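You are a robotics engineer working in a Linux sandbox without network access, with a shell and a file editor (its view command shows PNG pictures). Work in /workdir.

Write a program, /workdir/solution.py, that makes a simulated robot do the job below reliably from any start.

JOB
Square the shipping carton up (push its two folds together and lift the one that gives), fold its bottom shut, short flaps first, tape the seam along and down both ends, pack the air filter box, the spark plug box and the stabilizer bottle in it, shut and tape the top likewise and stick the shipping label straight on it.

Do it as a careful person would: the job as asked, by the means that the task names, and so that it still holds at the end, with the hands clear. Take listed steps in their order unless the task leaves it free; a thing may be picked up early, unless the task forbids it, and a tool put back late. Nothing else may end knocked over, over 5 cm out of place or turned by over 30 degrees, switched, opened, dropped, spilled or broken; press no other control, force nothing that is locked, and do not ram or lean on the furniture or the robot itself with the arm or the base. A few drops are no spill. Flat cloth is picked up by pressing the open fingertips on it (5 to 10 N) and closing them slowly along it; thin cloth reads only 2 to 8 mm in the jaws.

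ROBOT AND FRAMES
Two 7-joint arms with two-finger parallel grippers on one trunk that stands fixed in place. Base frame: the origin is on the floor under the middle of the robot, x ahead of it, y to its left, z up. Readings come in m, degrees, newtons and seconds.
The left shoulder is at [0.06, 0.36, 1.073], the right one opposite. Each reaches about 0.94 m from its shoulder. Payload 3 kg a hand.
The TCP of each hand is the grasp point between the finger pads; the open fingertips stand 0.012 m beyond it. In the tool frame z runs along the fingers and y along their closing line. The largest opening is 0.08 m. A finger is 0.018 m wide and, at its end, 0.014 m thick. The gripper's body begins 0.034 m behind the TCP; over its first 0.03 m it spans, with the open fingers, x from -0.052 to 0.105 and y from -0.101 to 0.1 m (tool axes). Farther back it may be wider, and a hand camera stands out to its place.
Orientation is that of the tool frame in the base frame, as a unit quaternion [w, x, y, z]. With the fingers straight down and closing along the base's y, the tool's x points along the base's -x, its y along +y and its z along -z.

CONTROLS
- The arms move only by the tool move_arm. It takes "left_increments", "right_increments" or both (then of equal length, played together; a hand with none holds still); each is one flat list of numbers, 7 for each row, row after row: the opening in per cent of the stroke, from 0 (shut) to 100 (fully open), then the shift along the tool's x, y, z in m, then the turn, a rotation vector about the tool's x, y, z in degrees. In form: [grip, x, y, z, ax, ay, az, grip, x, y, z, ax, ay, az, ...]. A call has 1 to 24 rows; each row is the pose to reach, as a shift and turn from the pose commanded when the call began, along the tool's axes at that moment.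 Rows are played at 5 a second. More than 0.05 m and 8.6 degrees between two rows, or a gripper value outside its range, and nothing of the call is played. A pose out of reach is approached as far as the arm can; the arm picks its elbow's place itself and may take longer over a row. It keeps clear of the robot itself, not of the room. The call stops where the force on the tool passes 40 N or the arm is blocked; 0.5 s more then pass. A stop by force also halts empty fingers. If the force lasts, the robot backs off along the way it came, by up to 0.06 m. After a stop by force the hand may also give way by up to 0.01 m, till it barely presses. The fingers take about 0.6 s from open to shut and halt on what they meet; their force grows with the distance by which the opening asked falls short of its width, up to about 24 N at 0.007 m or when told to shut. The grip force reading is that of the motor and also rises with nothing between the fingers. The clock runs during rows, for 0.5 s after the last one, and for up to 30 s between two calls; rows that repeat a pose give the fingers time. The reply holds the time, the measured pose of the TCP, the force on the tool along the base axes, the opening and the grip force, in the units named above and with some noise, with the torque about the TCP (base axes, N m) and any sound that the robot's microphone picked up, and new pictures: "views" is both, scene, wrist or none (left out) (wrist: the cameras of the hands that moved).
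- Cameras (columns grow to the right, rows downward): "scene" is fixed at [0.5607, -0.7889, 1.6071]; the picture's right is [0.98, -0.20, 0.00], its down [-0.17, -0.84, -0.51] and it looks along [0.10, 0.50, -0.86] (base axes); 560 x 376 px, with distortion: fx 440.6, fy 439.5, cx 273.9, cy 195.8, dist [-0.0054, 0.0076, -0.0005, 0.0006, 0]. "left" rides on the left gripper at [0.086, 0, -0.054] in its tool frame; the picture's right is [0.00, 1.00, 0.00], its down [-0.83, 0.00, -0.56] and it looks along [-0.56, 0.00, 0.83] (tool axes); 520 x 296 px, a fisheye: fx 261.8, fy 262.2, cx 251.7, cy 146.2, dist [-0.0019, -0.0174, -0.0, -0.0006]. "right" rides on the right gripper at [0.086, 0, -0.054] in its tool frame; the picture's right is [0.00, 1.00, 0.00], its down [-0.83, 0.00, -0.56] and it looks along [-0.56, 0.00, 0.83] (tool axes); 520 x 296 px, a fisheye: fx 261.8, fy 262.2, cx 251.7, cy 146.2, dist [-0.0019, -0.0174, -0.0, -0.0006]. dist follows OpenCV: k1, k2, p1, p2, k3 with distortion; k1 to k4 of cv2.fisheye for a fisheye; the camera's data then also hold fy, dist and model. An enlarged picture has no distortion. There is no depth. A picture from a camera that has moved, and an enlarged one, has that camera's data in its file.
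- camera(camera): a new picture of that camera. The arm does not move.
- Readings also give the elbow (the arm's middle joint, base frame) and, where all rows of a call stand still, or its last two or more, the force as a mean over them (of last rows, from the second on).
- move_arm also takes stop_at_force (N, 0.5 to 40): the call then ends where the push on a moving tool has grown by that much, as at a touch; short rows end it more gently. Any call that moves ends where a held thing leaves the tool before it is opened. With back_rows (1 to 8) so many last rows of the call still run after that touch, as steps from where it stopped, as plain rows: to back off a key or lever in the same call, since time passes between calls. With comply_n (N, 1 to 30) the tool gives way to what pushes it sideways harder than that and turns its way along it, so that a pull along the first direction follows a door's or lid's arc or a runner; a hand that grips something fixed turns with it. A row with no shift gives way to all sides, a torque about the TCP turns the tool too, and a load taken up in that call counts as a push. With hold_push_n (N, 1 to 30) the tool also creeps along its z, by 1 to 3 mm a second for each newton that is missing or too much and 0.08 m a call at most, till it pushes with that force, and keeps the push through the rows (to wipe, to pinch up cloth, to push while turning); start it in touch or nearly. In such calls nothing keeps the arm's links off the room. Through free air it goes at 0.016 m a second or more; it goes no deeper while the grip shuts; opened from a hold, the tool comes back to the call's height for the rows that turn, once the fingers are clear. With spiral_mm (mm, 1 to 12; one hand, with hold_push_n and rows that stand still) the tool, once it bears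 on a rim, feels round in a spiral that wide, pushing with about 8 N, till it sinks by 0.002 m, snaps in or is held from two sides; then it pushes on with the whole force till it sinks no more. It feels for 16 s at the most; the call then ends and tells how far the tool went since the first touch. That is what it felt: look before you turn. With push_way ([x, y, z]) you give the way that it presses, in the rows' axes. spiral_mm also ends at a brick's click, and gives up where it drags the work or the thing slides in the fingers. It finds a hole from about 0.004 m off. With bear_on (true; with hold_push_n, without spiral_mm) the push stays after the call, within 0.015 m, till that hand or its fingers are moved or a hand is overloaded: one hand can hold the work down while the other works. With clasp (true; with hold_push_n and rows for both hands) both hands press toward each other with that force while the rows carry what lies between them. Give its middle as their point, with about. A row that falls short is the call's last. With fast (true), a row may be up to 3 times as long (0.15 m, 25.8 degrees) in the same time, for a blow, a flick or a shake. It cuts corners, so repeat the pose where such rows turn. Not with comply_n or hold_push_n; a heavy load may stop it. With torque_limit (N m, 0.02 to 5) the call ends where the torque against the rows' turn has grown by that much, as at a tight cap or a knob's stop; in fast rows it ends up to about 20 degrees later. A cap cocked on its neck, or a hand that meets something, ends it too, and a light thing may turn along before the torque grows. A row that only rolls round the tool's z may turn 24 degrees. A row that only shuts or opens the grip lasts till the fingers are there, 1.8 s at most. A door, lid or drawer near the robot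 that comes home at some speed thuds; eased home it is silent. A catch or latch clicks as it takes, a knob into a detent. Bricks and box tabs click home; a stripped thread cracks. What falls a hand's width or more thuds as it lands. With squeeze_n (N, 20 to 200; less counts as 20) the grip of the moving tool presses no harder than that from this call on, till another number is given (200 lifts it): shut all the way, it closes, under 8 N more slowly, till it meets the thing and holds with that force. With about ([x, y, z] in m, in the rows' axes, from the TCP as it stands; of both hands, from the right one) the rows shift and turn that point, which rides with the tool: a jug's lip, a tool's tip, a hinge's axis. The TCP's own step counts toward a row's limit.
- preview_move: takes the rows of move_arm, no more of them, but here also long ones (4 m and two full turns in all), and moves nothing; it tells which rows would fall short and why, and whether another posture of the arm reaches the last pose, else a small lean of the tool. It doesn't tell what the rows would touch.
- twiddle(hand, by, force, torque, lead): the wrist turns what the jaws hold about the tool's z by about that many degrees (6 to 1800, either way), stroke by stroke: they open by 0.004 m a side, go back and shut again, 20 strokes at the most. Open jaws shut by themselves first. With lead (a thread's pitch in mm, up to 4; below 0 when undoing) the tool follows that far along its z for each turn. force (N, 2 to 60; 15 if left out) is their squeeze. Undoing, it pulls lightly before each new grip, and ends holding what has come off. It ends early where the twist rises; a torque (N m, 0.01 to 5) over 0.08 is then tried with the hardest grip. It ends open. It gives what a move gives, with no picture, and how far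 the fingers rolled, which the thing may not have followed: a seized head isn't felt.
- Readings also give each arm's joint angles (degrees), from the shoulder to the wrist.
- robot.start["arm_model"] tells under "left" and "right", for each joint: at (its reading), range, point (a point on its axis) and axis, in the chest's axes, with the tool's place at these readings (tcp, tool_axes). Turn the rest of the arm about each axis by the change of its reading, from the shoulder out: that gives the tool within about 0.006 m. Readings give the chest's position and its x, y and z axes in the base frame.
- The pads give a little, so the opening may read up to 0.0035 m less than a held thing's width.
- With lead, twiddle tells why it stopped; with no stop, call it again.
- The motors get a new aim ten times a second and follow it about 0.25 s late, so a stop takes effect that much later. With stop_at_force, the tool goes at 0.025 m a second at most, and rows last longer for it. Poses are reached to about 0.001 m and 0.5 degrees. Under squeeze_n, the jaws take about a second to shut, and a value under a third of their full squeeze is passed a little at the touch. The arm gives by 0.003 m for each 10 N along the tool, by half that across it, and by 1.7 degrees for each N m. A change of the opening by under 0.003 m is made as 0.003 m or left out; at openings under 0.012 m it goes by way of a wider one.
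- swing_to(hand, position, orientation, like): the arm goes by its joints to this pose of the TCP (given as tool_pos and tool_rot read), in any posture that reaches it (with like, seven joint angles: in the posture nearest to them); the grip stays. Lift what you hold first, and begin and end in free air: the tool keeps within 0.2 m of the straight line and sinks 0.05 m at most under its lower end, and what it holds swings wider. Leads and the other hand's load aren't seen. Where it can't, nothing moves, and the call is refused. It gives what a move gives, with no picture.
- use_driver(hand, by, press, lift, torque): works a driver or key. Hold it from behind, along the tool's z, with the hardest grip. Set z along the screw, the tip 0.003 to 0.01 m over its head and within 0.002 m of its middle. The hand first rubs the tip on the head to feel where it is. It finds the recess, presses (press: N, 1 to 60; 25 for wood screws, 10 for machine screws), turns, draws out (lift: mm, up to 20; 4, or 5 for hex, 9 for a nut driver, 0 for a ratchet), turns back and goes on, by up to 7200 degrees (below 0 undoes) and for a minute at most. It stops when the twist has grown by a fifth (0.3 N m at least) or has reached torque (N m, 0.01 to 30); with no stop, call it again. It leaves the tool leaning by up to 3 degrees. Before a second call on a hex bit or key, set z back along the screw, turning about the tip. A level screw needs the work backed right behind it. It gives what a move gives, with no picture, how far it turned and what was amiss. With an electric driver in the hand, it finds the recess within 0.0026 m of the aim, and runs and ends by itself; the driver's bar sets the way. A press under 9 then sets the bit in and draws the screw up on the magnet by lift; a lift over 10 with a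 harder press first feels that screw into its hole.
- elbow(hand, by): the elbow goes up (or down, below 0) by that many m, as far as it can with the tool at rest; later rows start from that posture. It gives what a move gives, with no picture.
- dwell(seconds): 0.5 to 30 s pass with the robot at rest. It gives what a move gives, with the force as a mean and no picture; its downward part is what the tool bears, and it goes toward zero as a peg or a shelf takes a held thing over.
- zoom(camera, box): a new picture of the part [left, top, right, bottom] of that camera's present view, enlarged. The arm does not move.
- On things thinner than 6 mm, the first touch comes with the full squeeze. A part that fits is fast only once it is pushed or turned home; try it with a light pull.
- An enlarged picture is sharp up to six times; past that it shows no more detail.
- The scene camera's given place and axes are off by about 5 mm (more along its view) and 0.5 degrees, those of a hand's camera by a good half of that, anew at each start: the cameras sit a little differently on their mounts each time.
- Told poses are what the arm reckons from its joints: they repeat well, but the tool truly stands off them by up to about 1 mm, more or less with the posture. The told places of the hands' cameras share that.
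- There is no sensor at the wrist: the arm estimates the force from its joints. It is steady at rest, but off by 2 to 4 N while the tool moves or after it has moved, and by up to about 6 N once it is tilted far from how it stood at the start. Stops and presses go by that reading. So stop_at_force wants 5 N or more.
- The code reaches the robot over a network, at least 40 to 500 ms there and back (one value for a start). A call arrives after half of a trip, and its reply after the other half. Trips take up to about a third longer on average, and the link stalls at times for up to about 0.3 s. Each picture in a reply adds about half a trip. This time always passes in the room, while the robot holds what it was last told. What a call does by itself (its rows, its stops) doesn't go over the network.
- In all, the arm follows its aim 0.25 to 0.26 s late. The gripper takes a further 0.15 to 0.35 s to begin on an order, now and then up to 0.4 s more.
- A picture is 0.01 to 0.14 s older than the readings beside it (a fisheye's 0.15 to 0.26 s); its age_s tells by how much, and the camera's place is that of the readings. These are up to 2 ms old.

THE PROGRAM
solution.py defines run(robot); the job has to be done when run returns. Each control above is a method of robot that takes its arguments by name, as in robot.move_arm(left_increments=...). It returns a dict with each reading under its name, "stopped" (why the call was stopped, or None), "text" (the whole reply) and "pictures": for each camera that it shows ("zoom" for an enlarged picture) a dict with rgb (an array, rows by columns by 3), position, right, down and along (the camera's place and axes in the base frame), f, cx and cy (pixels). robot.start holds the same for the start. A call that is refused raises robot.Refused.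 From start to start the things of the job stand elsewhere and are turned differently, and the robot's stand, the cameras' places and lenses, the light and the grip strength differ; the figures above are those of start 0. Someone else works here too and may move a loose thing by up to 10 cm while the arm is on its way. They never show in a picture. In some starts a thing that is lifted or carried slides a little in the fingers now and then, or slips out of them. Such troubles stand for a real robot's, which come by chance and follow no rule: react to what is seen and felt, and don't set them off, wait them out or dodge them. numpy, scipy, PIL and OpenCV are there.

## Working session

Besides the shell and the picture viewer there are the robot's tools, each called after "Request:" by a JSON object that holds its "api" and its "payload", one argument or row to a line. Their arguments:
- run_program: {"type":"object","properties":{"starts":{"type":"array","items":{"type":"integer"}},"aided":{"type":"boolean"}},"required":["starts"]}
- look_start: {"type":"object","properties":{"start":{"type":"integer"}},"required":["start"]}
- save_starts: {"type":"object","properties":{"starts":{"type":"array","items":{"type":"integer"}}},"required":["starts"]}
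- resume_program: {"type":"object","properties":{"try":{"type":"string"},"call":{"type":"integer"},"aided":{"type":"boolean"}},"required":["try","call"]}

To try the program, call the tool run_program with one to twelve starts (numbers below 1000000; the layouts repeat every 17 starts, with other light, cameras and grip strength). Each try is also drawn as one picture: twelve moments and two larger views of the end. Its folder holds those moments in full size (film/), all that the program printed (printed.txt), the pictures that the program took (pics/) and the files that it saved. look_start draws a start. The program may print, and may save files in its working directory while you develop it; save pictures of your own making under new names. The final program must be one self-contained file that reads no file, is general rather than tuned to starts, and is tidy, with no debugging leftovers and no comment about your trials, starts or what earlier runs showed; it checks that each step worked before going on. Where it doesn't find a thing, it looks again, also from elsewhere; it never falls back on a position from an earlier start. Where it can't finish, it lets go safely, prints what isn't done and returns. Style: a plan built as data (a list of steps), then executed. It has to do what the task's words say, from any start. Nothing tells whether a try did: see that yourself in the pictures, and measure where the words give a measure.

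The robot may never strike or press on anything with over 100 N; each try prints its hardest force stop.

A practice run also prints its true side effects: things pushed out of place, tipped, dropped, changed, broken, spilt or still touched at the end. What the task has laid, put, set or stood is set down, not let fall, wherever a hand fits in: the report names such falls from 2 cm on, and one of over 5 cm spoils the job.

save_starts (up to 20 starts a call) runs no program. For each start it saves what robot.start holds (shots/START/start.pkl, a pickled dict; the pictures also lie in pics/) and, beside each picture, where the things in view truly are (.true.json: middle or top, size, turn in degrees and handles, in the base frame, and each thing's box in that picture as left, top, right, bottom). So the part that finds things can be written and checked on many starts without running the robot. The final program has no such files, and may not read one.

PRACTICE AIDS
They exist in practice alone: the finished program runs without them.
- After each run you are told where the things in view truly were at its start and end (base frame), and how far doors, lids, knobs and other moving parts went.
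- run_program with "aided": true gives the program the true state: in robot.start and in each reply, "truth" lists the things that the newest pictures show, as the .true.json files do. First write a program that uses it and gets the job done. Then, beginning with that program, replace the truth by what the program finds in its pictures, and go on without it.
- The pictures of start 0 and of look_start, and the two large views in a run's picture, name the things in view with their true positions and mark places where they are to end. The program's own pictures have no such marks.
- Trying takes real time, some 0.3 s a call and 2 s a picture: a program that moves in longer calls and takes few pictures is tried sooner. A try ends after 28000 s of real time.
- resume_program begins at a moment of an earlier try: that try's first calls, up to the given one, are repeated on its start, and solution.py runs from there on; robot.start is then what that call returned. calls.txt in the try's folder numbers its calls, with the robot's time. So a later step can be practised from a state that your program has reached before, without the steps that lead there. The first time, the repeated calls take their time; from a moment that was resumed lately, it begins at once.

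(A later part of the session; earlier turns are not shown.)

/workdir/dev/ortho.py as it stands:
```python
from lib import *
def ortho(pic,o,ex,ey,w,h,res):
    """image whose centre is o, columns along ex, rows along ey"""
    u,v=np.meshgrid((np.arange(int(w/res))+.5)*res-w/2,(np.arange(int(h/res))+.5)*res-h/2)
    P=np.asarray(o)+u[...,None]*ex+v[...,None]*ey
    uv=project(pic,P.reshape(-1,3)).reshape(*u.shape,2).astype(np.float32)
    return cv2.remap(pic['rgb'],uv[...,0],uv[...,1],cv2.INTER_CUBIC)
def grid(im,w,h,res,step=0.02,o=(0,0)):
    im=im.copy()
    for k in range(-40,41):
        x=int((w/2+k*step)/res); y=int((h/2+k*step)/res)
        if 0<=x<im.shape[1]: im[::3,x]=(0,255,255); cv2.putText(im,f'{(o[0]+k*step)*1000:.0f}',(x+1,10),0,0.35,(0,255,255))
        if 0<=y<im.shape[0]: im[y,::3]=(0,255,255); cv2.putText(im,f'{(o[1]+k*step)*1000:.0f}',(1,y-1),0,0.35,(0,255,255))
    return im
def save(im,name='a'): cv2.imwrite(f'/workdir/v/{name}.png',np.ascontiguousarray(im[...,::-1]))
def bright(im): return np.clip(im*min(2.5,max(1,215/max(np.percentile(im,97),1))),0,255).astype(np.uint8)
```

```bash
cd /workdir && cat src/d_carton.py src/e_tools.py; cat build.py
```

```text
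# ---------------------------------------------------------------- the carton

CARD = 0.0033
HALF = np.array([0.11, 0.075, 0.0505])
OUTER = HALF + [CARD, CARD, 0.0017]
FLAP = 0.076
TUBE = HALF[2] + FLAP
SHORT, LONG = (0, 1), (2, 3)


class Carton:
    """The squared carton.

    Its axes are a along it, n across it and u toward the end that is being worked on.  `flaps`
    and `far_flaps` hold the angles at that end and at the other one, for the sides -a, +a, -n
    and +n: 0 in line with the wall, 90 shut, below 0 bent outward.
    """

    def __init__(self, c, M, flaps=(0, 0, 0, 0), far_flaps=(0, 0, 0, 0)):
        self.c, self.M = np.array(c, float), M
        self.flaps, self.far_flaps = np.array(flaps, float), np.array(far_flaps, float)
        self.a, self.n, self.u = M.T
        self.yaw = bearing(self.a)

    def posed(self, c, M):
        """The same carton resting on the table over c."""
        below = OUTER[2] if M[2, 2] > 0 and self.far_flaps.min() > 80 else TUBE
        return Carton(at_height(c, TABLE + np.abs(M[2]) @ [*OUTER[:2], below]), M, self.flaps, self.far_flaps)

    def folded(self, which, angles):
        flaps = self.flaps.copy()
        flaps[list(which)] = angles
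        return Carton(self.c, self.M, flaps, self.far_flaps)

    def outward(self, k):
        return (-self.a, self.a, -self.n, self.n)[k]

    def flap(self, k, angle=None, end=1):
        """Middle of the hinge, direction from it to the free edge, and the outer face's normal."""
        if angle is None:
            angle = (self.flaps if end > 0 else self.far_flaps)[k]
        out, up = self.outward(k), end * self.u
        hinge = self.c + HALF[k // 2] * out + (0.0445, HALF[2])[k // 2] * up
        return hinge, blend(up, -out, angle), blend(out, up, angle)

    def panels(self):
        """Boxes for the four walls, the four flaps and the four far flaps."""
        boxes = []
        for k in range(4):
            out = self.outward(k)
            boxes.append(Box(self.c + (HALF[k // 2] + CARD / 2) * out, np.column_stack([self.u, out, np.cross(self.u, out)]),
                             np.array([(0.0445, HALF[2])[k // 2], CARD / 2, HALF[1 - k // 2]])))
        for end, k in itertools.product((1, -1), range(4)):
            hinge, along, normal = self.flap(k, end=end)
            length = (0.078, FLAP)[k // 2]
            boxes.append(Box(hinge + along * length / 2 + normal * CARD / 2,
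                             np.column_stack([along, normal, np.cross(along, normal)]),
                             np.array([length / 2, CARD / 2, HALF[1 - k // 2] - 0.003])))
        return boxes

    def bulk(self):
        """Boxes to steer round."""
        return [Box(self.c, self.M, OUTER)] + self.panels()[4:]


def edge_at(point, R, grip):
    """The pose that puts the fingertips' edge on the camera's side at a point."""
    return Pose(point - R @ FINGERTIP, R, grip)


def pushing(carton, k, angle, radius, lean, camera):
    """The open hand leaning outward, its inmost fingertip corners on a flap's outer face."""
    hinge, along, normal = carton.flap(k, angle)
    out = carton.outward(k)
    R = aim(-blend(Z, out, lean), camera)
    corners = np.array([(x, side * y, z) for side in (-1, 1) if side * R[:, 1] @ out < 0.1
                        for x in (-.009, .009) for y in (0.04, 0.054) for z in (0.0123, 0)]) @ R.T
    heights = corners @ normal
    weights = np.exp((heights.min() - heights) / 0.001)
    spot = weights @ corners / weights.sum()
    return Pose(hinge + radius * along - spot + (CARD + spot @ normal - heights.min()) * normal, R, 100)


def spreading(carton, k, angle):
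    """Fingertips against the inner face of a flap, near its free edge."""
    hinge, along, _ = carton.flap(k, angle)
    out = carton.outward(k)
    return edge_at(hinge + 0.058 * along, aim(-blend(Z, out, 25), out), 60)


def edge_pinch(carton, k, angle, grip, aside=0.0, slant=0):
    """The jaws over the free edge of a long flap, the camera toward -a and slanted that way."""
    hinge, along, normal = carton.flap(k, angle)
    p = hinge + (FLAP - 0.014) * along + CARD / 2 * normal + aside * carton.a
    return Pose(p, aim(-blend(along, -carton.a, slant), -carton.a), grip)


def end_pinch(carton, k, end, angle, radius, slant, grip, depth=0.011):
    """The jaws over the side edge of a long flap, their lowest corner `radius` from its hinge."""
    hinge, along, normal = carton.flap(k, angle)
    c, s = cos_sin(slant)
    p = hinge + (0.107 - depth) * end + (radius + 0.0123 * s + 0.009 * c) * along + CARD / 2 * normal
    return Pose(p, aim(-blend(end, along, slant), along), grip)


def carried(pose, carton, path):
    """The poses of a hand that holds the carton as it goes through the given places."""
    return [Pose(to.c + to.M @ carton.M.T @ (pose.p - carton.c), to.M @ carton.M.T @ pose.R, pose.grip) for to in path]


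def straddling(carton, angle, half_gap_, press=0.0):
    """One fingertip on each long flap, near the +a end, the hand leaning back over the seam."""
    c, s = cos_sin(angle)
    height = HALF[2] + ((HALF[1] - half_gap_) * c + CARD) / s - press
    R = aim(-blend(Z, -carton.a, 35), -carton.a)
    return edge_at(carton.c - 0.07 * carton.a + height * Z, R, grip_for(2 * half_gap_))


def holding_down(carton, along, press):
    """Both fingertips on the +n long flap beside the tape's lane, the hand leaning away from it."""
    point = carton.c + along * carton.a + 0.055 * carton.n + (OUTER[2] - press) * Z
    return edge_at(point, aim(-blend(Z, carton.n, 45), carton.n), 100)


# ---------------------------------------------------------------- the tape gun

ROLLER = np.array([0.143, -0.053, 0.0])
GUN_GRASP = Pose(np.array([-0.041, -0.0155, 0.004]), DOWN)


def gun_hand(origin, G, grip=0):
    """The pose of the hand that holds the gun when the gun's own frame is (origin, G)."""
    return Pose(origin + G @ GUN_GRASP.p, G @ GUN_GRASP.R, grip)


def rolling(carton, along, height, tilt, aside=0.0):
    """The gun upright over the seam, its roller so far along it (toward -a) and over the top."""
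    t = -carton.a
    u, v = blend(-Z, t, tilt), blend(-t, -Z, tilt)
    G = np.column_stack([u, v, np.cross(u, v)])
    roller = carton.c + along * t + (OUTER[2] + 0.002 + height) * Z + aside * carton.n
    return gun_hand(roller - G @ ROLLER, G)


def pressing(carton, along, height, tilt, normal, force):
    """As rolling, with the roller on a face at that place, allowing for how the arm gives."""
    t = -carton.a
    stiff, soft = blend(-Z, t, tilt + 11.5), blend(-t, -Z, tilt + 11.5)
    give = 0.00036 * (normal @ stiff) * stiff + 0.0018 * (normal @ soft) * soft
    return shifted(rolling(carton, along, height, tilt), 0.010 * normal - force * give)


def gun_boxes(origin, G):
    """Boxes for the handle, the roll and the roller's nose."""
    return [Box(origin + G @ c, G, np.array(half)) for c, half in (
        ((-0.09, -0.0155, 0), (0.063, 0.011, 0.017)), ((0.0356, 0.012, -0.001), (0.052, 0.052, 0.028)),
        ((0.115, -0.04, -0.001), (0.04, 0.026, 0.028)))]


def corners(box):
    return box.c + (np.array(list(itertools.product((-1, 1), repeat=3))) * box.half) @ box.R.T


def gun_load():
    """The gun's outline in the frame of the hand that holds it."""
    return (np.vstack([corners(box) for box in gun_boxes(np.zeros(3), np.eye(3))]) - GUN_GRASP.p) @ GUN_GRASP.R
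import sys,glob
# build.py [dev files...] : concatenates src/*.py (and dev snippets) into solution.py
txt=''.join(open(f).read() for f in sorted(glob.glob('/workdir/src/[a-z]_*.py')))
for f in sys.argv[1:]: txt+='\n\n'+open(f).read()
open('/workdir/solution.py','w').write(txt); compile(txt,'solution.py','exec'); print(txt.count('\n'),'lines')
```

```bash
cd /workdir && cat dev/dbg.py dev/off.py dev/lib.py dev/ops.py dev/lay.py dev/geo.py
```

```text
np.set_printoptions(precision=4, suppress=True, linewidth=170)
TRUTH={}; FRESH={}
_call=Rig.call
def _take(r):
    t=r.get('truth')
    if t:
        if isinstance(t,dict): t=t.get('things',[])
        FRESH.clear(); FRESH.update({x['name'].replace('shipping carton ',''):x for x in t}); TRUTH.update(FRESH)
def _c(self,control,**a):
    r=_call(self,control,**a); _take(r)
    for l in r['text'].splitlines():
        if l.startswith('heard'): print('   **',l)
    if r.get('stopped'): print('   STOP',r['stopped'],round(self.reading['clock'],1))
    if control=='swing_to': print('   swing',a['hand'],np.round(a['like']),'->',self.joints(a['hand']).round())
    return r
Rig.call=_c
def show(g,tag='',cam=None):
    if cam: g.call('camera',camera=cam)
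    o=f"{tag} t={g.reading['clock']:.0f}"
    for h in HANDS: o+=f" | {h[0]} e{np.round((g.pose(h).p-g.told[h].p)*1000)} {g.miss(h)[1]:.1f} F{g.force(h).round(0)} g{g.gap(h)*1000:.1f} q{g.joints(h).round().astype(int)}"
    print(o)
    if cam:
        c,w=FRESH.get('shipping carton'),FRESH.get('back wall')
        print('    ',' '.join(f"{''.join(w[0] for w in n.split())}={t['now']:.0f}" for n,t in sorted(FRESH.items()) if 'now' in t),*([(np.array(c['centre'])+w['centre'])/2,c['yaw'],c['tilt']] if c and w else []))
def goods(): print('    ',[(k[:3],v['centre'],v['yaw'],v['tilt']) for k,v in FRESH.items() if k[:3] in('air','spa','sta') or k=='shipping label'])
def true_carton(flaps,far,z=0.7922):
    c,w=TRUTH['shipping carton'],TRUTH['back wall']; p=(np.array(c['centre'])+w['centre'])/2; y=c['yaw']
    y=wrap(y,180) if abs(wrap(y,180))<45 else wrap(y+90,180)-90
    return Carton(at_height(p,z),level(y),flaps,far)
def tbox(n):
    t=TRUTH[n]; return Box(np.array(t['centre']),level(t['yaw']),np.array(t['size'])/2)
def lookpose(eye,target,up=-Z):
    a=unit(np.array(target)-eye); r=unit(np.cross(a,up)); d=np.cross(a,r)
    R=np.column_stack([r,d,a])@np.array([[0,1,0],[-0.829,0,-0.559],[-0.559,0,0.829]])
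    return Pose(np.array(eye)-R@[0.086,0,-0.054],R,100)
import glob,pickle,time
exec(''.join(open(f).read() for f in sorted(glob.glob('/workdir/src/[a-z]_*.py'))))
np.set_printoptions(precision=3, suppress=True, linewidth=170)
class Fake:
    class Refused(Exception): pass
    def __init__(s,n): s.start=pickle.load(open(f'/workdir/shots/{n}/start.pkl','rb'))
G=Rig(Fake(14))
def feas(h,poses,boxes=(),q=False):
    d=densify(poses); o=[(round(G.ease(h,d,q0,list(boxes))),tuple(int(v) for v in q0.round())) for q0 in G.arms[h].postures(poses[0])]
    b=max(o,default=(-9,None)); return b if q else b[0]
def clr(poses,boxes): return round(1000*min(clearance(placed(hand_shape(p.grip),p),boxes) for p in densify(poses)))
def low(poses): return round(min(placed(hand_shape(p.grip),p)[:,2].min() for p in densify(poses)),3)
import numpy as np, cv2
from scipy.spatial.transform import Rotation as Rot, Slerp
np.set_printoptions(precision=4, suppress=True, linewidth=160)
X,Y,Z=np.eye(3)
def unit(v): v=np.asarray(v,float); return v/np.linalg.norm(v)
def rot(axis,deg): return Rot.from_rotvec(unit(axis)*np.radians(deg)).as_matrix()
def q2R(q): return Rot.from_quat([q[1],q[2],q[3],q[0]]).as_matrix()
def R2q(R): q=Rot.from_matrix(R).as_quat(); return [float(q[3]),float(q[0]),float(q[1]),float(q[2])]
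def aim(z,x):
    z=unit(z); x=np.asarray(x,float); x=unit(x-z*(x@z)); return np.column_stack([x,np.cross(z,x),z])
def ang(A,B): return np.degrees(np.linalg.norm(Rot.from_matrix(A.T@B).as_rotvec()))
DOWN=aim(-Z,-X)
def project(pic,P):
    d=np.atleast_2d(P)-pic['position']; c=np.stack([d@pic['right'],d@pic['down'],d@pic['along']],-1)
    f=pic['f']; fy=pic.get('fy',f); m=pic.get('model')
    if m=='fisheye':
        r=np.hypot(c[...,0],c[...,1])+1e-12; th=np.arctan2(r,c[...,2]); k=pic['dist']
        td=th*(1+k[0]*th**2+k[1]*th**4+k[2]*th**6+k[3]*th**8); x=c[...,0]*td/r; y=c[...,1]*td/r
    else:
        x=c[...,0]/c[...,2]; y=c[...,1]/c[...,2]
        if m=='radial':
            k1,k2,p1,p2,k3=pic['dist']; r2=x*x+y*y; s=1+k1*r2+k2*r2**2+k3*r2**3
            x,y=x*s+2*p1*x*y+p2*(r2+2*x*x),y*s+p1*(r2+2*y*y)+2*p2*x*y
    return np.stack([f*x+pic['cx'],fy*y+pic['cy']],-1)
def ray(pic,uv):
    uv=np.atleast_2d(np.asarray(uv,float)); f=pic['f']; fy=pic.get('fy',f); m=pic.get('model')
    x=(uv[:,0]-pic['cx'])/f; y=(uv[:,1]-pic['cy'])/fy; z=np.ones_like(x)
    if m=='fisheye':
        td=np.hypot(x,y)+1e-12; th=td.copy(); k=pic['dist']
        for _ in range(12): th=td/(1+k[0]*th**2+k[1]*th**4+k[2]*th**6+k[3]*th**8)
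        x,y,z=x/td*np.sin(th),y/td*np.sin(th),np.cos(th)
    elif m=='radial':
        k1,k2,p1,p2,k3=pic['dist']; x0,y0=x.copy(),y.copy()
        for _ in range(8):
            r2=x*x+y*y; s=1+k1*r2+k2*r2**2+k3*r2**3
            x,y=(x0-2*p1*x*y-p2*(r2+2*x*x))/s,(y0-p1*(r2+2*y*y)-2*p2*x*y)/s
    d=np.outer(x,pic['right'])+np.outer(y,pic['down'])+np.outer(z,pic['along'])
    return d/np.linalg.norm(d,axis=1,keepdims=True)
def on_plane(pic,uv,p0,n=Z):
    if np.isscalar(p0): p0=Z*p0
    d=ray(pic,uv); t=((p0-pic['position'])@n)/(d@n); return pic['position']+d*t[:,None]
def loadpic(path):
    import json
    path=path.replace('.png','').replace('.json','')
    p={k:(np.array(v) if isinstance(v,list) else v) for k,v in json.load(open(path+'.json')).items()}
    p['rgb']=cv2.imread(path+'.png')[...,::-1].copy(); return p
def tri(obs):
    A=np.zeros((3,3)); b=np.zeros(3)
    for pic,uv in obs:
        d=ray(pic,uv)[0]; M=np.eye(3)-np.outer(d,d); A+=M; b+=M@pic['position']
    return np.linalg.solve(A,b)
class Bot:
    def __init__(s,robot):
        s.r=robot; s.last=robot.start; s.cmd={}; s.grip={}; s.truth={}; s.n=0; s.fresh={}
        for h in('left','right'):
            s.cmd[h]=s.pose(h); s.grip[h]=min(100,round(s.last[h+'_finger_gap']/0.0008)) if h+'_finger_gap' in s.last else 100
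        s.take(robot.start)
    def take(s,r):
        if 'left_tool_pos' in r or 'right_tool_pos' in r: s.last={**s.last,**r}
        for l in r.get('text','').split('\n'):
            if l.startswith('heard') and r is not s.r.start: print('   **',l)
        t=r.get('truth')
        if t:
            if isinstance(t,dict): t=t.get('things',[])
            s.fresh={x['name'].replace('shipping carton ',''):x for x in t}; s.truth.update(s.fresh)
        return r
    def pose(s,h): return np.array(s.last[h+'_tool_pos'],float),q2R(s.last[h+'_tool_rot'])
    def force(s,h): return np.array(s.last[h+'_ft_force'])
    def q(s,h): return np.array(s.last[h+'_joint angles'])
    def show(s,tag=''):
        o=f"{tag} t={s.last['clock']:.1f}"
        for h in('left','right'):
            p,R=s.pose(h); o+=f" | {h[0]} {p} e{np.linalg.norm(p-s.cmd[h][0])*1000:.0f}/{ang(R,s.cmd[h][1]):.0f} F{np.round(s.force(h),1)} g{s.last[h+'_finger_gap']*1000:.1f}"
        if s.last.get('stopped'): o+=' STOP '+str(s.last['stopped'])
        print(o)
    def play(s,paths,**kw):
        """paths: {hand: [(p,R,grip)...]} one entry per row"""
        n=max(len(v) for v in paths.values()); views=kw.pop('views','none')
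        paths={h:v+[v[-1]]*(n-len(v)) for h,v in paths.items()}
        nc=-(-n//24); per=-(-n//nc)
        for a in range(0,n,per):
            args={}; bad=False
            for h,v in paths.items():
                p0,R0=s.cmd[h]; rows=[]
                for p,R,g in v[a:a+per]:
                    rows+=[float(g),*map(float,R0.T@(p-p0)),*map(float,np.degrees(Rot.from_matrix(R0.T@R).as_rotvec()))]
                args[h+'_increments']=rows
            r=s.take(s.r.move_arm(**args,views=views if a+per>=n else 'none',**kw)); s.n+=1
            for h,v in paths.items():
                p,R,g=v[min(a+per,n)-1]; s.grip[h]=g; pm,Rm=s.pose(h)
                if r['stopped'] or 'hold_push_n' in kw or 'comply_n' in kw or np.linalg.norm(pm-p)>0.03 or ang(R,Rm)>8:
                    if not r['stopped']: print('  resync',h,pm-p,round(ang(R,Rm),1),r['text'].split('\n')[0][:200])
                    s.cmd[h]=(pm,Rm); bad=bad or not('hold_push_n' in kw or 'comply_n' in kw)
                else: s.cmd[h]=(p,R)
            if r['stopped'] or bad: break
        return r
    def move(s,left=None,right=None,step=0.04,turn=8,hold=0,**kw):
        """each: waypoint or list of waypoints (p,R,grip); None keeps"""
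        W={h:(w if isinstance(w,list) else [w]) for h,w in(('left',left),('right',right)) if w is not None}
        m=max(len(w) for w in W.values()); cur={h:(*s.cmd[h],s.grip[h]) for h in W}; paths={h:[] for h in W}
        for i in range(m):
            nx={}
            for h,w in W.items():
                t=tuple(w[min(i,len(w)-1)]); t=t+(None,)*(3-len(t))
                nx[h]=tuple(c if v is None else (np.asarray(v,float) if j<2 else v) for j,(v,c) in enumerate(zip(t,cur[h])))
            n=max(1,*[int(np.ceil(max(np.linalg.norm(nx[h][0]-cur[h][0])/step,ang(nx[h][1],cur[h][1])/turn)-1e-6)) for h in W])
            for h in W:
                rv=Rot.from_matrix(cur[h][1].T@nx[h][1]).as_rotvec()
                for k in range(1,n+1):
                    paths[h].append((cur[h][0]+(nx[h][0]-cur[h][0])*k/n,cur[h][1]@Rot.from_rotvec(rv*k/n).as_matrix(),nx[h][2]))
            cur=nx
        for h in W: paths[h]+=[paths[h][-1]]*hold
        return s.play(paths,**kw)
    def swing(s,h,p,R,like=None):
        kw={} if like is None else {'like':[float(v) for v in like]}
        r=s.take(s.r.swing_to(hand=h,position=[float(v) for v in p],orientation=R2q(R),**kw)); s.cmd[h]=(np.array(p,float),R) if not r['stopped'] else s.pose(h); return r
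    def cam(s,c): return s.take(s.r.camera(camera=c))['pictures'][c]
    def zoom(s,c,box): return s.take(s.r.zoom(camera=c,box=[int(v) for v in box]))['pictures']['zoom']
    def look(s,P,rad,scene):
        uv=project(scene,P)[0]; k=scene['f']*rad/np.linalg.norm(np.asarray(P)-scene['position'])
        return s.zoom('scene',[max(0,uv[0]-1.49*k),max(0,uv[1]-k),min(560,uv[0]+1.49*k),min(376,uv[1]+k)])
    def dwell(s,t): return s.take(s.r.dwell(seconds=t))
    def angles(s):
        return ' '.join(f"{''.join(w[0] for w in n.split())}={t['now']:.0f}" for n,t in sorted(s.fresh.items()) if 'now' in t)
    def rep(s,t=''):
        s.show(str(t)); c=s.fresh.get('shipping carton'); w=s.fresh.get('back wall')
        print('   ',s.angles(),*([c['centre'],c['yaw'],c['tilt']] if c else []),*(['bw',w['centre']] if w else []))
    def lookat(s,c,P,h=0.04,pic=None):
        pic=pic or s.cam(c); uv=project(pic,P)[0]; k=pic['f']*h/np.linalg.norm(P-pic['position']); H,W=pic['rgb'].shape[:2]
        return s.zoom(c,[max(0,uv[0]-k),max(0,uv[1]-k),min(W,uv[0]+k),min(H,uv[1]+k)])
    def tq(s,h): return np.array(s.last[h+'_ft_torque'])
    def brief(s,h,tag='',f0=0):
        p,R=s.pose(h); e=Rot.from_matrix(R@s.cmd[h][1].T).as_rotvec()
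        print(tag,'e',np.round((p-s.cmd[h][0])*1000,1),np.round(np.degrees(e),1),'F',np.round(s.force(h)-f0,1),'T',s.tq(h),'g',round(s.last[h+'_finger_gap']*1000,1),s.last.get('stopped') or '')
from lib import *
HA,HN=0.1133,0.0783
def cs(d): return np.cos(np.radians(d)),np.sin(np.radians(d))
def tip(c0,M0,c1,off,w0,p=25,sq=0.0,lo=0.1265,hi=0.1265,g=50):
    a=M0[:,0]; n=np.cross(Z,a); W={-1:[],1:[]};C=[]; cp,sp=cs(p)
    K=[0,*np.linspace(0,90,14),90]
    for k,ph in enumerate(K):
        Q=rot(-a,ph); M=Q@M0; c=c0+(c1-c0)*ph/90
        low=abs(M[2,1])*HN+abs(M[2,2])*(lo if M[2,2]>0 else hi); c=np.array([c[0],c[1],0.74+low+(0.012 if 0<k<len(K)-1 else 0)])
        w=Q@(Z*cs(w0)[0]+n*cs(w0)[1]); P=c+M@off
        for s in W:
            R=aim(-s*a*cp-w*sp,w); W[s].append((P+s*a*(HA-sq)-R@np.array([0.009,0,0.0123]),R,g))
        C.append((c,M))
    return W[-1],W[1],C
def sh(w,d): return (w[0]+d,*w[1:])
def do_tip(b,c0,M0,c1,off,w0,**k):
    a=M0[:,0]; L,R,C=tip(c0,M0,c1,off,w0,sq=0.004,**k)
    b.move(left=[sh(L[0],-0.03*a+0.12*Z),sh(L[0],-0.02*a)],right=[sh(R[0],0.03*a+0.12*Z),sh(R[0],0.02*a)],hold=1); b.show('pre')
    b.move(left=L[0],right=R[0],step=0.006,hold=2,views='scene'); b.rep('clasp')
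    b.move(left=L[1],right=R[1],step=0.006,hold=2,views='scene'); b.rep('lift')
    b.move(left=L[2:8],right=R[2:8],step=0.01,turn=4,hold=0,views='scene'); b.rep('half')
    b.move(left=L[8:],right=R[8:],step=0.006,turn=4,hold=2,views='scene'); b.rep('down')
    b.move(left=[sh(L[-1],-0.02*a),sh(L[-1],-0.04*a+0.15*Z)],right=[sh(R[-1],0.02*a),sh(R[-1],0.04*a+0.15*Z)],step=0.02,hold=1,views='both'); b.rep('free')
def tipbox(g,side):
    return np.array([(x,side*(g*0.0004+y),z) for x in(-.009,.009) for y in(0,.014) for z in(0.0123,0.0)])
def touch(R,pts,P,m):
    """TCP so that the lowest of pts along m lies at P (mean of the ties)"""
    W=pts@R.T; h=W@m; w=np.exp(-(h-h.min())/0.001); q=(W*w[:,None]).sum(0)/w.sum(); q=q+m*(h.min()-q@m)
    return P-q
def short_path(c,a,s,ths,rs,lams,dn=0.0,g=100,xs=-1):
    o=s*a; n=np.cross(Z,a); H=c+0.11*o+0.0445*Z+dn*n; W=[]
    for th,r,lam in zip(ths,rs,lams):
        d=Z*cs(th)[0]-o*cs(th)[1]; m=o*cs(th)[0]+Z*cs(th)[1]
        R=aim(-(Z*cs(lam)[0]+o*cs(lam)[1]),xs*n); side=np.sign(R[:,1]@-o)
        W.append((touch(R,tipbox(g,side),H+r*d+0.0033*m,m),R,g))
    return W
def long_path(c,a,s,ths,rs,lams,da=0.0,g=100,xs=1):
    n=np.cross(Z,a); o=s*n; H=c+0.075*o+0.0505*Z+da*a; W=[]
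    pts=np.vstack([tipbox(g,1),tipbox(g,-1)])
    for th,r,lam in zip(ths,rs,lams):
        d=Z*cs(th)[0]-o*cs(th)[1]; m=o*cs(th)[0]+Z*cs(th)[1]
        R=aim(-(Z*cs(lam)[0]+o*cs(lam)[1]),xs*o)
        W.append((touch(R,pts,H+r*d+0.0033*m,m),R,g))
    return W
def carry(c0,y0,c1,y1,p=13,sq=0.004,g=50,w=0,up=0.012,dz=0.0):
    L=[];R=[]; cp,sp=cs(p); K=[0,*np.linspace(0,1,8),1]
    for k,f in enumerate(K):
        a=rot(Z,y0+(y1-y0)*f)@X; n=np.cross(Z,a); P=c0+(c1-c0)*f+Z*(dz+(up if 0<k<len(K)-1 else 0)); ww=Z*cs(w)[0]+n*cs(w)[1]
        for s,W in((-1,L),(1,R)):
            M=aim(-s*a*cp-ww*sp,ww); W.append((P+s*a*(HA-sq)-M@np.array([0.009,0,0.0123]),M,g))
    return L,R
def pinch_path(c,a,sn,sa,ths,r=0.06,p=25,depth=0.006,g=0,xs=1):
    """long flap on side sn pinched at its end sa"""
    n=np.cross(Z,a); o=sn*n; e=sa*a; H=c+0.075*o+0.0505*Z+(0.107-depth)*e; W=[]
    for th in ths:
        d=Z*cs(th)[0]-o*cs(th)[1]; m=o*cs(th)[0]+Z*cs(th)[1]
        W.append((H+r*d+0.00165*m,aim(-e*cs(p)[0]-d*cs(p)[1],xs*d),g))
    return W
ROLLER=np.array([0.143,-0.053,0.0]); BLADE=np.array([0.1316,-0.026,0.0])
def gun_grasp(gam,u=-0.041,w=0.0):
    """tool pose in the gun frame (u,v,w)"""
    return np.array([u,-0.0155,w]),aim(-Z*cs(gam)[0]+X*cs(gam)[1],-X)
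def gun_pose(P,t,be,gr,g=0):
    """roller centre at P, travelling along t, tilt be"""
    u=-Z*cs(be)[0]+t*cs(be)[1]; v=-t*cs(be)[0]-Z*cs(be)[1]; G=np.column_stack([u,v,np.cross(u,v)])
    return (P+G@(gr[0]-ROLLER),G@gr[1],g)
def straddle(c,a,s,th,lam,half,press=0.0):
    t=-a; R=aim(-(Z*cs(lam)[0]+t*cs(lam)[1]),t); ct,st=cs(th)
    z=0.0505+((0.075-half)*ct+0.0033)/st-press
    return (c+s*t+z*Z-R@np.array([0.009,0,0.0123]),R,half/0.0004)
def flap_pinch(c,yaw,sn,g,dz=0.0,depth=0.018,top=0.1265,xs=-1):
    a=rot(Z,yaw)@X; n=np.cross(Z,a)
    return (c+sn*0.0767*n+Z*(top-depth+dz),aim(-Z,xs*a),g)
def roll_pose(top,t,s,phi,be,N,gr,h=0.0,d=0.0):
    """roller pressing with N on the lane; phi=-90 start wall, 0 top, 90 end wall"""
    m=Z*cs(phi)[0]+t*cs(phi)[1]; u=-Z*cs(be+11.5)[0]+t*cs(be+11.5)[1]; v=np.cross(np.cross(t,Z),u)
    P=top+s*t+h*Z+0.010*m+d*np.cross(t,Z)-N*(0.00036*(m@u)*u+0.0018*(m@v)*v)+0.002*Z
    return gun_pose(P,t,be,gr)
def side_hold(top,a,s,press,lam=45,off=0.055,g=100):
    n=np.cross(Z,a); R=aim(-(Z*cs(lam)[0]+n*cs(lam)[1]),n)
    return (top-s*a+off*n-press*Z-R@np.array([0.009,0,0.0123]),R,g)
def cpath(c0,M0,c1,M1,n=10,up=0.012,lo=0.0522,via=None):
    """carton poses; M columns a,n,open-top direction"""
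    rv=Rot.from_matrix(M1@M0.T).as_rotvec(); out=[]
    for k,f in enumerate([0,*np.linspace(0,1,n+1),1]):
        M=Rot.from_rotvec(rv*f).as_matrix()@M0; c=c0+(c1-c0)*f
        low=abs(M[2,0])*HA+abs(M[2,1])*HN+abs(M[2,2])*(lo if M[2,2]>0 else 0.1265)
        out.append((np.array([c[0],c[1],0.74+low+(up if 0<k<n+2 else 0)]),M))
    return out
def held(path,P,R,g):
    c0,M0=path[0]; return [(c+M@M0.T@(P-c0),M@M0.T@R,g) for c,M in path]
def clasp(c,n,off,w,half=HN,p=13,sq=0.004):
    """left (+n side) and right hand poses"""
    o=[]
    for s in(1,-1):
        R=aim(-s*n*cs(p)[0]-w*cs(p)[1],w); o.append((c+off+s*n*(half-sq)-R@np.array([0.009,0,0.0123]),R))
    return o
def end_pinch(c,a,sa,sn,th,r,p,depth,g,dz=0.0,out=0.0):
    """fingers on the end sa of long flap sn; r = height of the lowest finger corner over the hinge"""
    n=np.cross(Z,a); o=sn*n; e=sa*a; d=Z*cs(th)[0]-o*cs(th)[1]; m=o*cs(th)[0]+Z*cs(th)[1]
    H=c+0.075*o+0.0505*Z+(0.107-depth+out)*e+dz*Z
    return (H+(r+0.0123*cs(p)[1]+0.009*cs(p)[0])*d+0.00165*m,aim(-e*cs(p)[0]-d*cs(p)[1],d),g)
def top_pinch(c,yaw,sn,th,g,dz=0.0,back=0.0,depth=0.014,xs=-1):
    a=rot(Z,yaw)@X; o=sn*np.cross(Z,a); d=Z*cs(th)[0]-o*cs(th)[1]; m=o*cs(th)[0]+Z*cs(th)[1]
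    return (c+0.075*o+(0.0505+dz)*Z+(0.076-depth+back)*d+0.00165*m,aim(-d,xs*a),g)
def box_grasp(top,yaw,along,delta,dz=0.002):
    """x of the tool points to the gripped end; delta = camera-down pitch"""
    u=rot(Z,yaw)@X
    return (np.array(top)+along*u+dz*Z,aim(-u*cs(delta)[1]-Z*cs(delta)[0],u))
def drop_pose(c,w,x,s,z,ph,rho):
    l=np.cross(Z,w); return (np.array([c[0],c[1],z])+x*w+s*l,rot(w,rho)@aim(w*cs(ph)[1]-Z*cs(ph)[0],w))
def spread(c,o,half,hz,th,r=0.058,lam=25,g=60,back=0.0):
    R=aim(-Z*cs(lam)[0]-o*cs(lam)[1],o); d=Z*cs(th)[0]-o*cs(th)[1]
    return (c+half*o+hz*Z+r*d-R@np.array([0.009,0,0.0123+back]),R,g)
def do_spread(b,c,half,hz,mx):
    def W(*L): return {h:[spread(c,o,half,hz,t,back=k) for t,k in L] for h,o in(('left',Y),('right',-Y))}
    w=W((14,0.05)); b.move(left=[sh(w['left'][0],0.06*Y+0.05*Z),w['left'][0]],right=[sh(w['right'][0],-0.06*Y+0.05*Z),w['right'][0]],hold=1)
    b.move(**W((14,0)),step=0.015,hold=1)
    b.move(**W(*[(t,0) for t in np.linspace(0,mx,8)]),step=0.01,hold=10)
    b.move(**W(*[(u,0) for u in np.linspace(mx,-15,6)],(-15,0.08)),step=0.015,hold=2,views='wrist'); b.rep('spread')
def do_turn(b,c0,y0,c1,y1,sn,th):
    P=lambda f,g,dz=0,back=0: top_pinch(c0+(c1-c0)*f,y0+(y1-y0)*f,sn,th,g,dz,back)
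    b.move(right=P(0,50,back=0.06))
    b.move(right=[P(0,50)]*2+[P(0,0)]*5+[P(0,0,0.002)],step=0.02)
    b.move(right=[P(f,0,0.002) for f in np.linspace(0,1,11)]+[P(1,0)],turn=5,hold=1)
    b.move(right=[P(1,40)]*3+[P(1,40,back=0.06)],hold=1,views='wrist'); b.rep('turned')
def push(c,o,half,hz,th,r,lam,g=60):
    d=Z*cs(th)[0]-o*cs(th)[1]; m=o*cs(th)[0]+Z*cs(th)[1]; R=aim(-(Z*cs(lam)[0]+o*cs(lam)[1]),-o)
    return (touch(R,np.vstack([tipbox(g,1),tipbox(g,-1)]),c+half*o+hz*Z+r*d+0.0033*m,m),R,g)
import sys,json,glob,pickle; sys.path.insert(0,'/workdir/dev')
from ortho import *
def truth(n):
    T={}
    for f in glob.glob(f'/workdir/shots/{n}/pics/*.true.json'):
        d=json.load(open(f))
        for x in (d if isinstance(d,list) else d['things']): T[x['name'].replace('shipping carton ','')]=x
    return T
if __name__=='__main__':
  ims=[]
  for n in range(17):
    T=truth(n); p=loadpic(f'/workdir/shots/{n}/pics/000_scene'); res=0.0028; o=np.array([0.8,-0.2,0.745])
    im=bright(ortho(p,o,-Y,-X,1.12,0.72,res)).copy()
    px=lambda P:(int((0.56-(P[1]-o[1]))/res),int((0.36-(P[0]-o[0]))/res))
    s=f'{n:2d}'
    for k,col in(('air filter box',(0,128,255)),('spark plug box',(255,255,0)),('stabilizer bottle',(0,255,0)),('label feeder',(255,0,255)),('red tape gun',(255,0,0)),('shipping label',(255,255,255)),('shipping carton',(0,255,255))):
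        if k not in T: s+=f' | {k[:3]} --'; continue
        t=T[k]; c=np.array(t['centre']); a=rot(Z,t['yaw'])@X; m=np.cross(Z,a); sz=t['size']
        if k=='shipping carton': c=c+0.075*a; sz=[0.37,0.253]
        cv2.polylines(im,[np.array([px(c+a*i*sz[0]/2+m*j*sz[1]/2) for i,j in((1,1),(1,-1),(-1,-1),(-1,1))])],True,col,1)
        s+=f" | {k.split()[-1][:3] if 'ship' in k or 'gun' in k else k[:3]} {c[0]*1000:.0f},{c[1]*1000:.0f},{t['yaw']:.0f}"
    for x in(0.6,0.8): im[px((x,0))[1],::4]=255
    for y in(0,-0.4): im[::4,px((0,y))[0]]=255
    cv2.putText(im,str(n),(3,18),0,0.7,(255,255,0),2); ims.append(im); print(s)
  ims+= [ims[0]*0]*3
  save(np.vstack([np.hstack(ims[i:i+4]) for i in range(0,20,4)]))
from lib import *
def _hull(c0,c1,n=0.008):
    """sample the surface of a frustum between two rectangles (x0,x1,y0,y1,z)"""
    P=[]; nz=max(2,int(abs(c1[4]-c0[4])/n)+2)
    for k,s in enumerate(np.linspace(0,1,nz)):
        x0,x1,y0,y1,z=np.array(c0)*(1-s)+np.array(c1)*s
        xs=np.linspace(x0,x1,max(2,int((x1-x0)/n)+2)); ys=np.linspace(y0,y1,max(2,int((y1-y0)/n)+2))
        for i,x in enumerate(xs):
            for j,y in enumerate(ys):
                if k in(0,nz-1) or i in(0,len(xs)-1) or j in(0,len(ys)-1): P.append((x,y,z))
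    return np.array(P)
_c={}
def hand(grip):
    if grip in _c: return _c[grip]
    g=grip*0.0004; parts={}
    f=np.vstack([_hull((-.009,.009,g,g+.014,.0123),(-.009,.009,g,g+.014,-.006),0.003)])
    k=np.vstack([_hull((-.009,.009,g+.008,g+.014,-.006),(-.0105,.0105,g+.012,g+.026,-.024),0.004),_hull((-.0105,.0105,g+.012,g+.026,-.024),(-.0105,.0105,g+.012,g+.026,-.034),0.004)])
    parts['tip']=np.vstack([f,f*[1,-1,1]]); parts['finger']=np.vstack([k,k*[1,-1,1]])
    parts['body']=np.vstack([_hull((-.016,.016,-.096,.096,-.034),(-.021,.021,-.102,.102,-.05),0.005),_hull((-.021,.021,-.102,.102,-.05),(-.027,.027,-.1,.1,-.11)),_hull((-.03,.03,-.1,.1,-.11),(-.02,.02,-.1,.1,-.127))])
    parts['box']=_hull((-.052,-.028,-.04,.04,-.042),(-.052,-.028,-.04,.04,-.085))
    cube=_hull((-.013,.013,-.013,.013,.013),(-.013,.013,-.013,.013,-.013),0.005)@rot(Y,-34).T+[.093,0,-.065]
    parts['cam']=np.vstack([cube,np.linspace([.03,0,-.092],[.09,0,-.066],10)])
    t=np.linspace(0,2*np.pi,24,endpoint=False)
    parts['wrist']=np.array([(.047*np.cos(a),.047*np.sin(a),z) for a in t for z in np.arange(-.11,-.26,-.01)])
    _c[grip]=parts; return parts
def sd(P,box):
    c,R,h=box; d=np.abs((P-c)@R)-h
    return np.linalg.norm(np.maximum(d,0),axis=1)+np.minimum(d.max(1),0)
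def clear(pose,boxes,table=0.74):
    p,R,g=pose; out={}
    for k,P in hand(g).items():
        W=P@R.T+p; best=((W[:,2]-table).min(),'table')
        for n,b in boxes.items(): best=min(best,(sd(W,b).min(),n))
        out[k]=best
    return out
def fmt(c): return ' '.join(f'{k}:{v[0]*1000:.0f}({v[1]})' for k,v in c.items())
def carton(c,M,up=(0,0,0,0),dn=(0,0,0,0)):
    """c centre of the walls' box, M columns a,n,up; flap angles: -a,+a,-n,+n"""
    a,n,u=M.T; t=0.0033; B={}
    for s in(-1,1):
        B[f'wa{s}']=(c+s*(0.11+t/2)*a,M,np.array([t/2,0.075,0.0445])); B[f'wn{s}']=(c+s*(0.075+t/2)*n,M,np.array([0.11,t/2,0.0505]))
    for e,A,tag in((1,up,'U'),(-1,dn,'D')):
        if A is None: continue
        for i,(o,w,hd,hw,hz,L) in enumerate([(-a,n,.11,.072,.0445,.078),(a,n,.11,.072,.0445,.078),(-n,a,.075,.107,.0505,.076),(n,a,.075,.107,.0505,.076)]):
            th=np.radians(A[i]); d=e*u*np.cos(th)-o*np.sin(th); m=o*np.cos(th)+e*u*np.sin(th)
            B[f'{tag}{i}']=(c+hd*o+e*hz*u+d*L/2+m*t/2,np.column_stack([d,m,w]),np.array([L/2,t/2,hw]))
    return B
```

```bash
cd /workdir && python3 dev/lay.py; ls shots/14 shots/14/*; cat shots/14/pics/*scene.true.json | head -120
```

```text
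 0 | air 607,-70,-45 | spa 814,-211,-126 | sta 684,96,-14 | lab 751,-86,-94 | red -- | lab 725,-84,-94 | car 651,-391,-74
 1 | air 647,80,89 | spa 762,9,80 | sta 728,122,100 | lab 892,67,-92 | red -- | lab 866,68,-92 | car 710,-296,-74
 2 | air 671,218,-23 | spa 742,-15,-103 | sta 620,-55,-74 | lab 865,70,-73 | red -- | lab 840,63,-73 | car 745,-296,-87
 3 | air 668,95,-101 | spa 765,59,130 | sta 778,201,17 | lab -- | red -- | lab 900,75,-90 | car 760,-255,-90
 4 | air 696,-135,172 | spa 712,63,16 | sta 631,-30,-91 | lab -- | red -- | lab 829,-72,-114 | car 730,-430,-77
 5 | air 601,70,82 | spa 604,-158,-117 | sta 753,154,19 | lab 772,21,-66 | red -- | lab 748,11,-66 | car 754,-329,-94
 6 | air 638,186,140 | spa 739,68,-42 | sta 746,226,20 | lab -- | red -- | lab 850,75,-90 | car 738,-259,-98
 7 | air 677,-52,-168 | spa 717,-132,-174 | sta 655,86,89 | lab 902,-14,-94 | red -- | lab 876,-12,-94 | car 751,-389,-94
 8 | air 781,136,147 | spa 687,17,-120 | sta 896,199,-169 | lab -- | red -- | lab 902,42,-87 | car 691,-250,-83
 9 | air 688,-75,94 | spa 920,-175,-134 | sta 676,45,-7 | lab -- | red -- | lab 790,17,-82 | car 716,-388,-73
10 | air 805,106,30 | spa 739,-17,-20 | sta 670,96,-91 | lab -- | red -- | lab 850,-25,-90 | car 710,-355,-90
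11 | air 619,-6,-98 | spa 728,9,105 | sta 730,100,-145 | lab 875,121,-62 | red -- | lab 852,109,-62 | car 765,-347,-90
12 | air 631,18,40 | spa 736,9,86 | sta 810,176,-146 | lab 856,41,-90 | red -- | lab 830,41,-90 | car 652,-295,-93
13 | air 641,86,139 | spa 743,155,82 | sta 605,204,166 | lab -- | red -- | lab 903,78,-116 | shi --
14 | air 626,103,55 | spa 751,49,20 | sta 834,151,73 | lab -- | red -- | lab 865,33,-108 | car 661,-268,-93
15 | air 661,-83,178 | spa 756,88,1 | sta 617,-5,87 | lab 817,-78,-84 | red -- | lab 792,-81,-84 | car 687,-350,-83
16 | air 631,77,-9 | spa 626,-32,-31 | sta 760,157,-172 | lab 876,25,-90 | red -- | lab 850,25,-90 | car 710,-305,-90
shots/14/start.pkl

shots/14:
pics
start.pkl

shots/14/pics:
000_left.json
000_left.png
000_left.true.json
000_right.json
000_right.png
000_right.true.json
000_scene.json
000_scene.png
000_scene.true.json
{"time_s": 0.0, "things": [{"name": "shipping carton", "centre": [0.665, -0.193, 0.742], "size": [0.22, 0.101, 0.004], "yaw": -93.0, "tilt": 0, "foot_top_z": [0.74, 0.743]}, {"name": "air filter box", "centre": [0.626, 0.103, 0.756], "size": [0.115, 0.054, 0.032], "yaw": 55.0, "tilt": 0, "foot_top_z": [0.74, 0.772], "box": [170, 119, 204, 161]}, {"name": "shipping carton inside", "top": [0.62, -0.191, 0.818], "size": [0.208, 0.138], "yaw": -93.0}, {"name": "spark plug box", "centre": [0.751, 0.049, 0.753], "size": [0.09, 0.026, 0.026], "yaw": 20.0, "tilt": 0, "foot_top_z": [0.74, 0.766], "box": [228, 131, 261, 151]}, {"name": "stabilizer bottle", "centre": [0.834, 0.151, 0.779], "size": [0.042, 0.042, 0.079], "yaw": 73.0, "tilt": 0, "foot_top_z": [0.74, 0.819]}, {"name": "shipping label", "centre": [0.865, 0.033, 0.815], "size": [0.076, 0.114, 0.0], "yaw": -108.0, "tilt": 0, "foot_top_z": [0.814, 0.816], "box":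 [281, 91, 317, 114]}, {"name": "shipping carton back bottom flap", "centre": [0.568, -0.338, 0.751], "handles": [[0.537, -0.373, 0.751]], "moves": "turns", "axis": [-0.05, -1.0, 0.0], "pivot": [0.607, -0.34, 0.751], "now": 0.0, "shut_open": [90.0, 0.0], "box": [216, 238, 310, 348]}, {"name": "shipping carton front bottom flap", "centre": [0.576, -0.189, 0.742], "handles": [[0.548, -0.152, 0.742]], "moves": "turns", "axis": [0.05, 1.0, 0.0], "pivot": [0.614, -0.191, 0.742], "now": 0.0, "shut_open": [90.0, 0.0], "box": [188, 203, 250, 281]}, {"name": "shipping carton left bottom flap", "centre": [0.581, -0.154, 0.748], "handles": [[0.551, -0.176, 0.749]], "moves": "turns", "axis": [-0.05, -1.0, 0.03], "pivot": [0.62, -0.156, 0.748], "now": 0.0, "shut_open": [90.0, 0.0], "box": [189, 190, 252, 250]}, {"name": "shipping carton back wall", "centre": [0.657, -0.343, 0.751], "moves": "turns", "axis": [-1.0, 0.05, 0.0], "pivot": [0.652, -0.453, 0.749], "now": 178.0, "shut_open": [90.0, 0.0], "box": [251, 218, 362, 329]}, {"name": "shipping carton right bottom flap", "centre": [0.571, -0.374, 0.744], "handles": [[0.542, -0.348, 0.744]], "moves": "turns", "axis": [0.05, 1.0, -0.03], "pivot": [0.609, -0.376, 0.744], "now": -0.0, "shut_open": [90.0, 0.0], "box": [271, 328, 311, 348]}, {"name": "shipping carton left wall", "centre": [0.666, -0.158, 0.748], "moves": "turns", "axis": [-1.0, 0.05, 0.0], "pivot": [0.663, -0.233, 0.749], "now": 2.0, "shut_open": [90.0, 0.0], "box": [221, 175, 295, 235]}, {"name": "shipping carton right wall", "centre": [0.655, -0.378, 0.744], "moves": "turns", "axis": [-1.0, 0.05, 0.0], "pivot": [0.659, -0.303, 0.743], "now": 2.0, "shut_open": [90.0, 0.0], "box": [313, 304, 360, 329]}, {"name": "shipping carton back top flap", "centre": [0.746, -0.347, 0.751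], "handles": [[0.776, -0.349, 0.751]], "moves": "turns", "axis": [0.05, 1.0, 0.0], "pivot": [0.708, -0.345, 0.751], "now": 0.0, "shut_open": [90.0, 0.0], "box": [298, 205, 395, 301]}, {"name": "shipping carton front top flap", "centre": [0.753, -0.198, 0.742], "handles": [[0.783, -0.199, 0.742]], "moves": "turns", "axis": [-0.05, -1.0, 0.0], "pivot": [0.715, -0.196, 0.742], "now": 0.0, "shut_open": [90.0, 0.0], "box": [292, 166, 327, 218]}, {"name": "shipping carton left top flap", "centre": [0.751, -0.162, 0.748], "handles": [[0.781, -0.164, 0.748]], "moves": "turns", "axis": [0.05, 1.0, -0.03], "pivot": [0.713, -0.16, 0.748], "now": 0.0, "shut_open": [90.0, 0.0], "box": [262, 165, 326, 218]}]}
```

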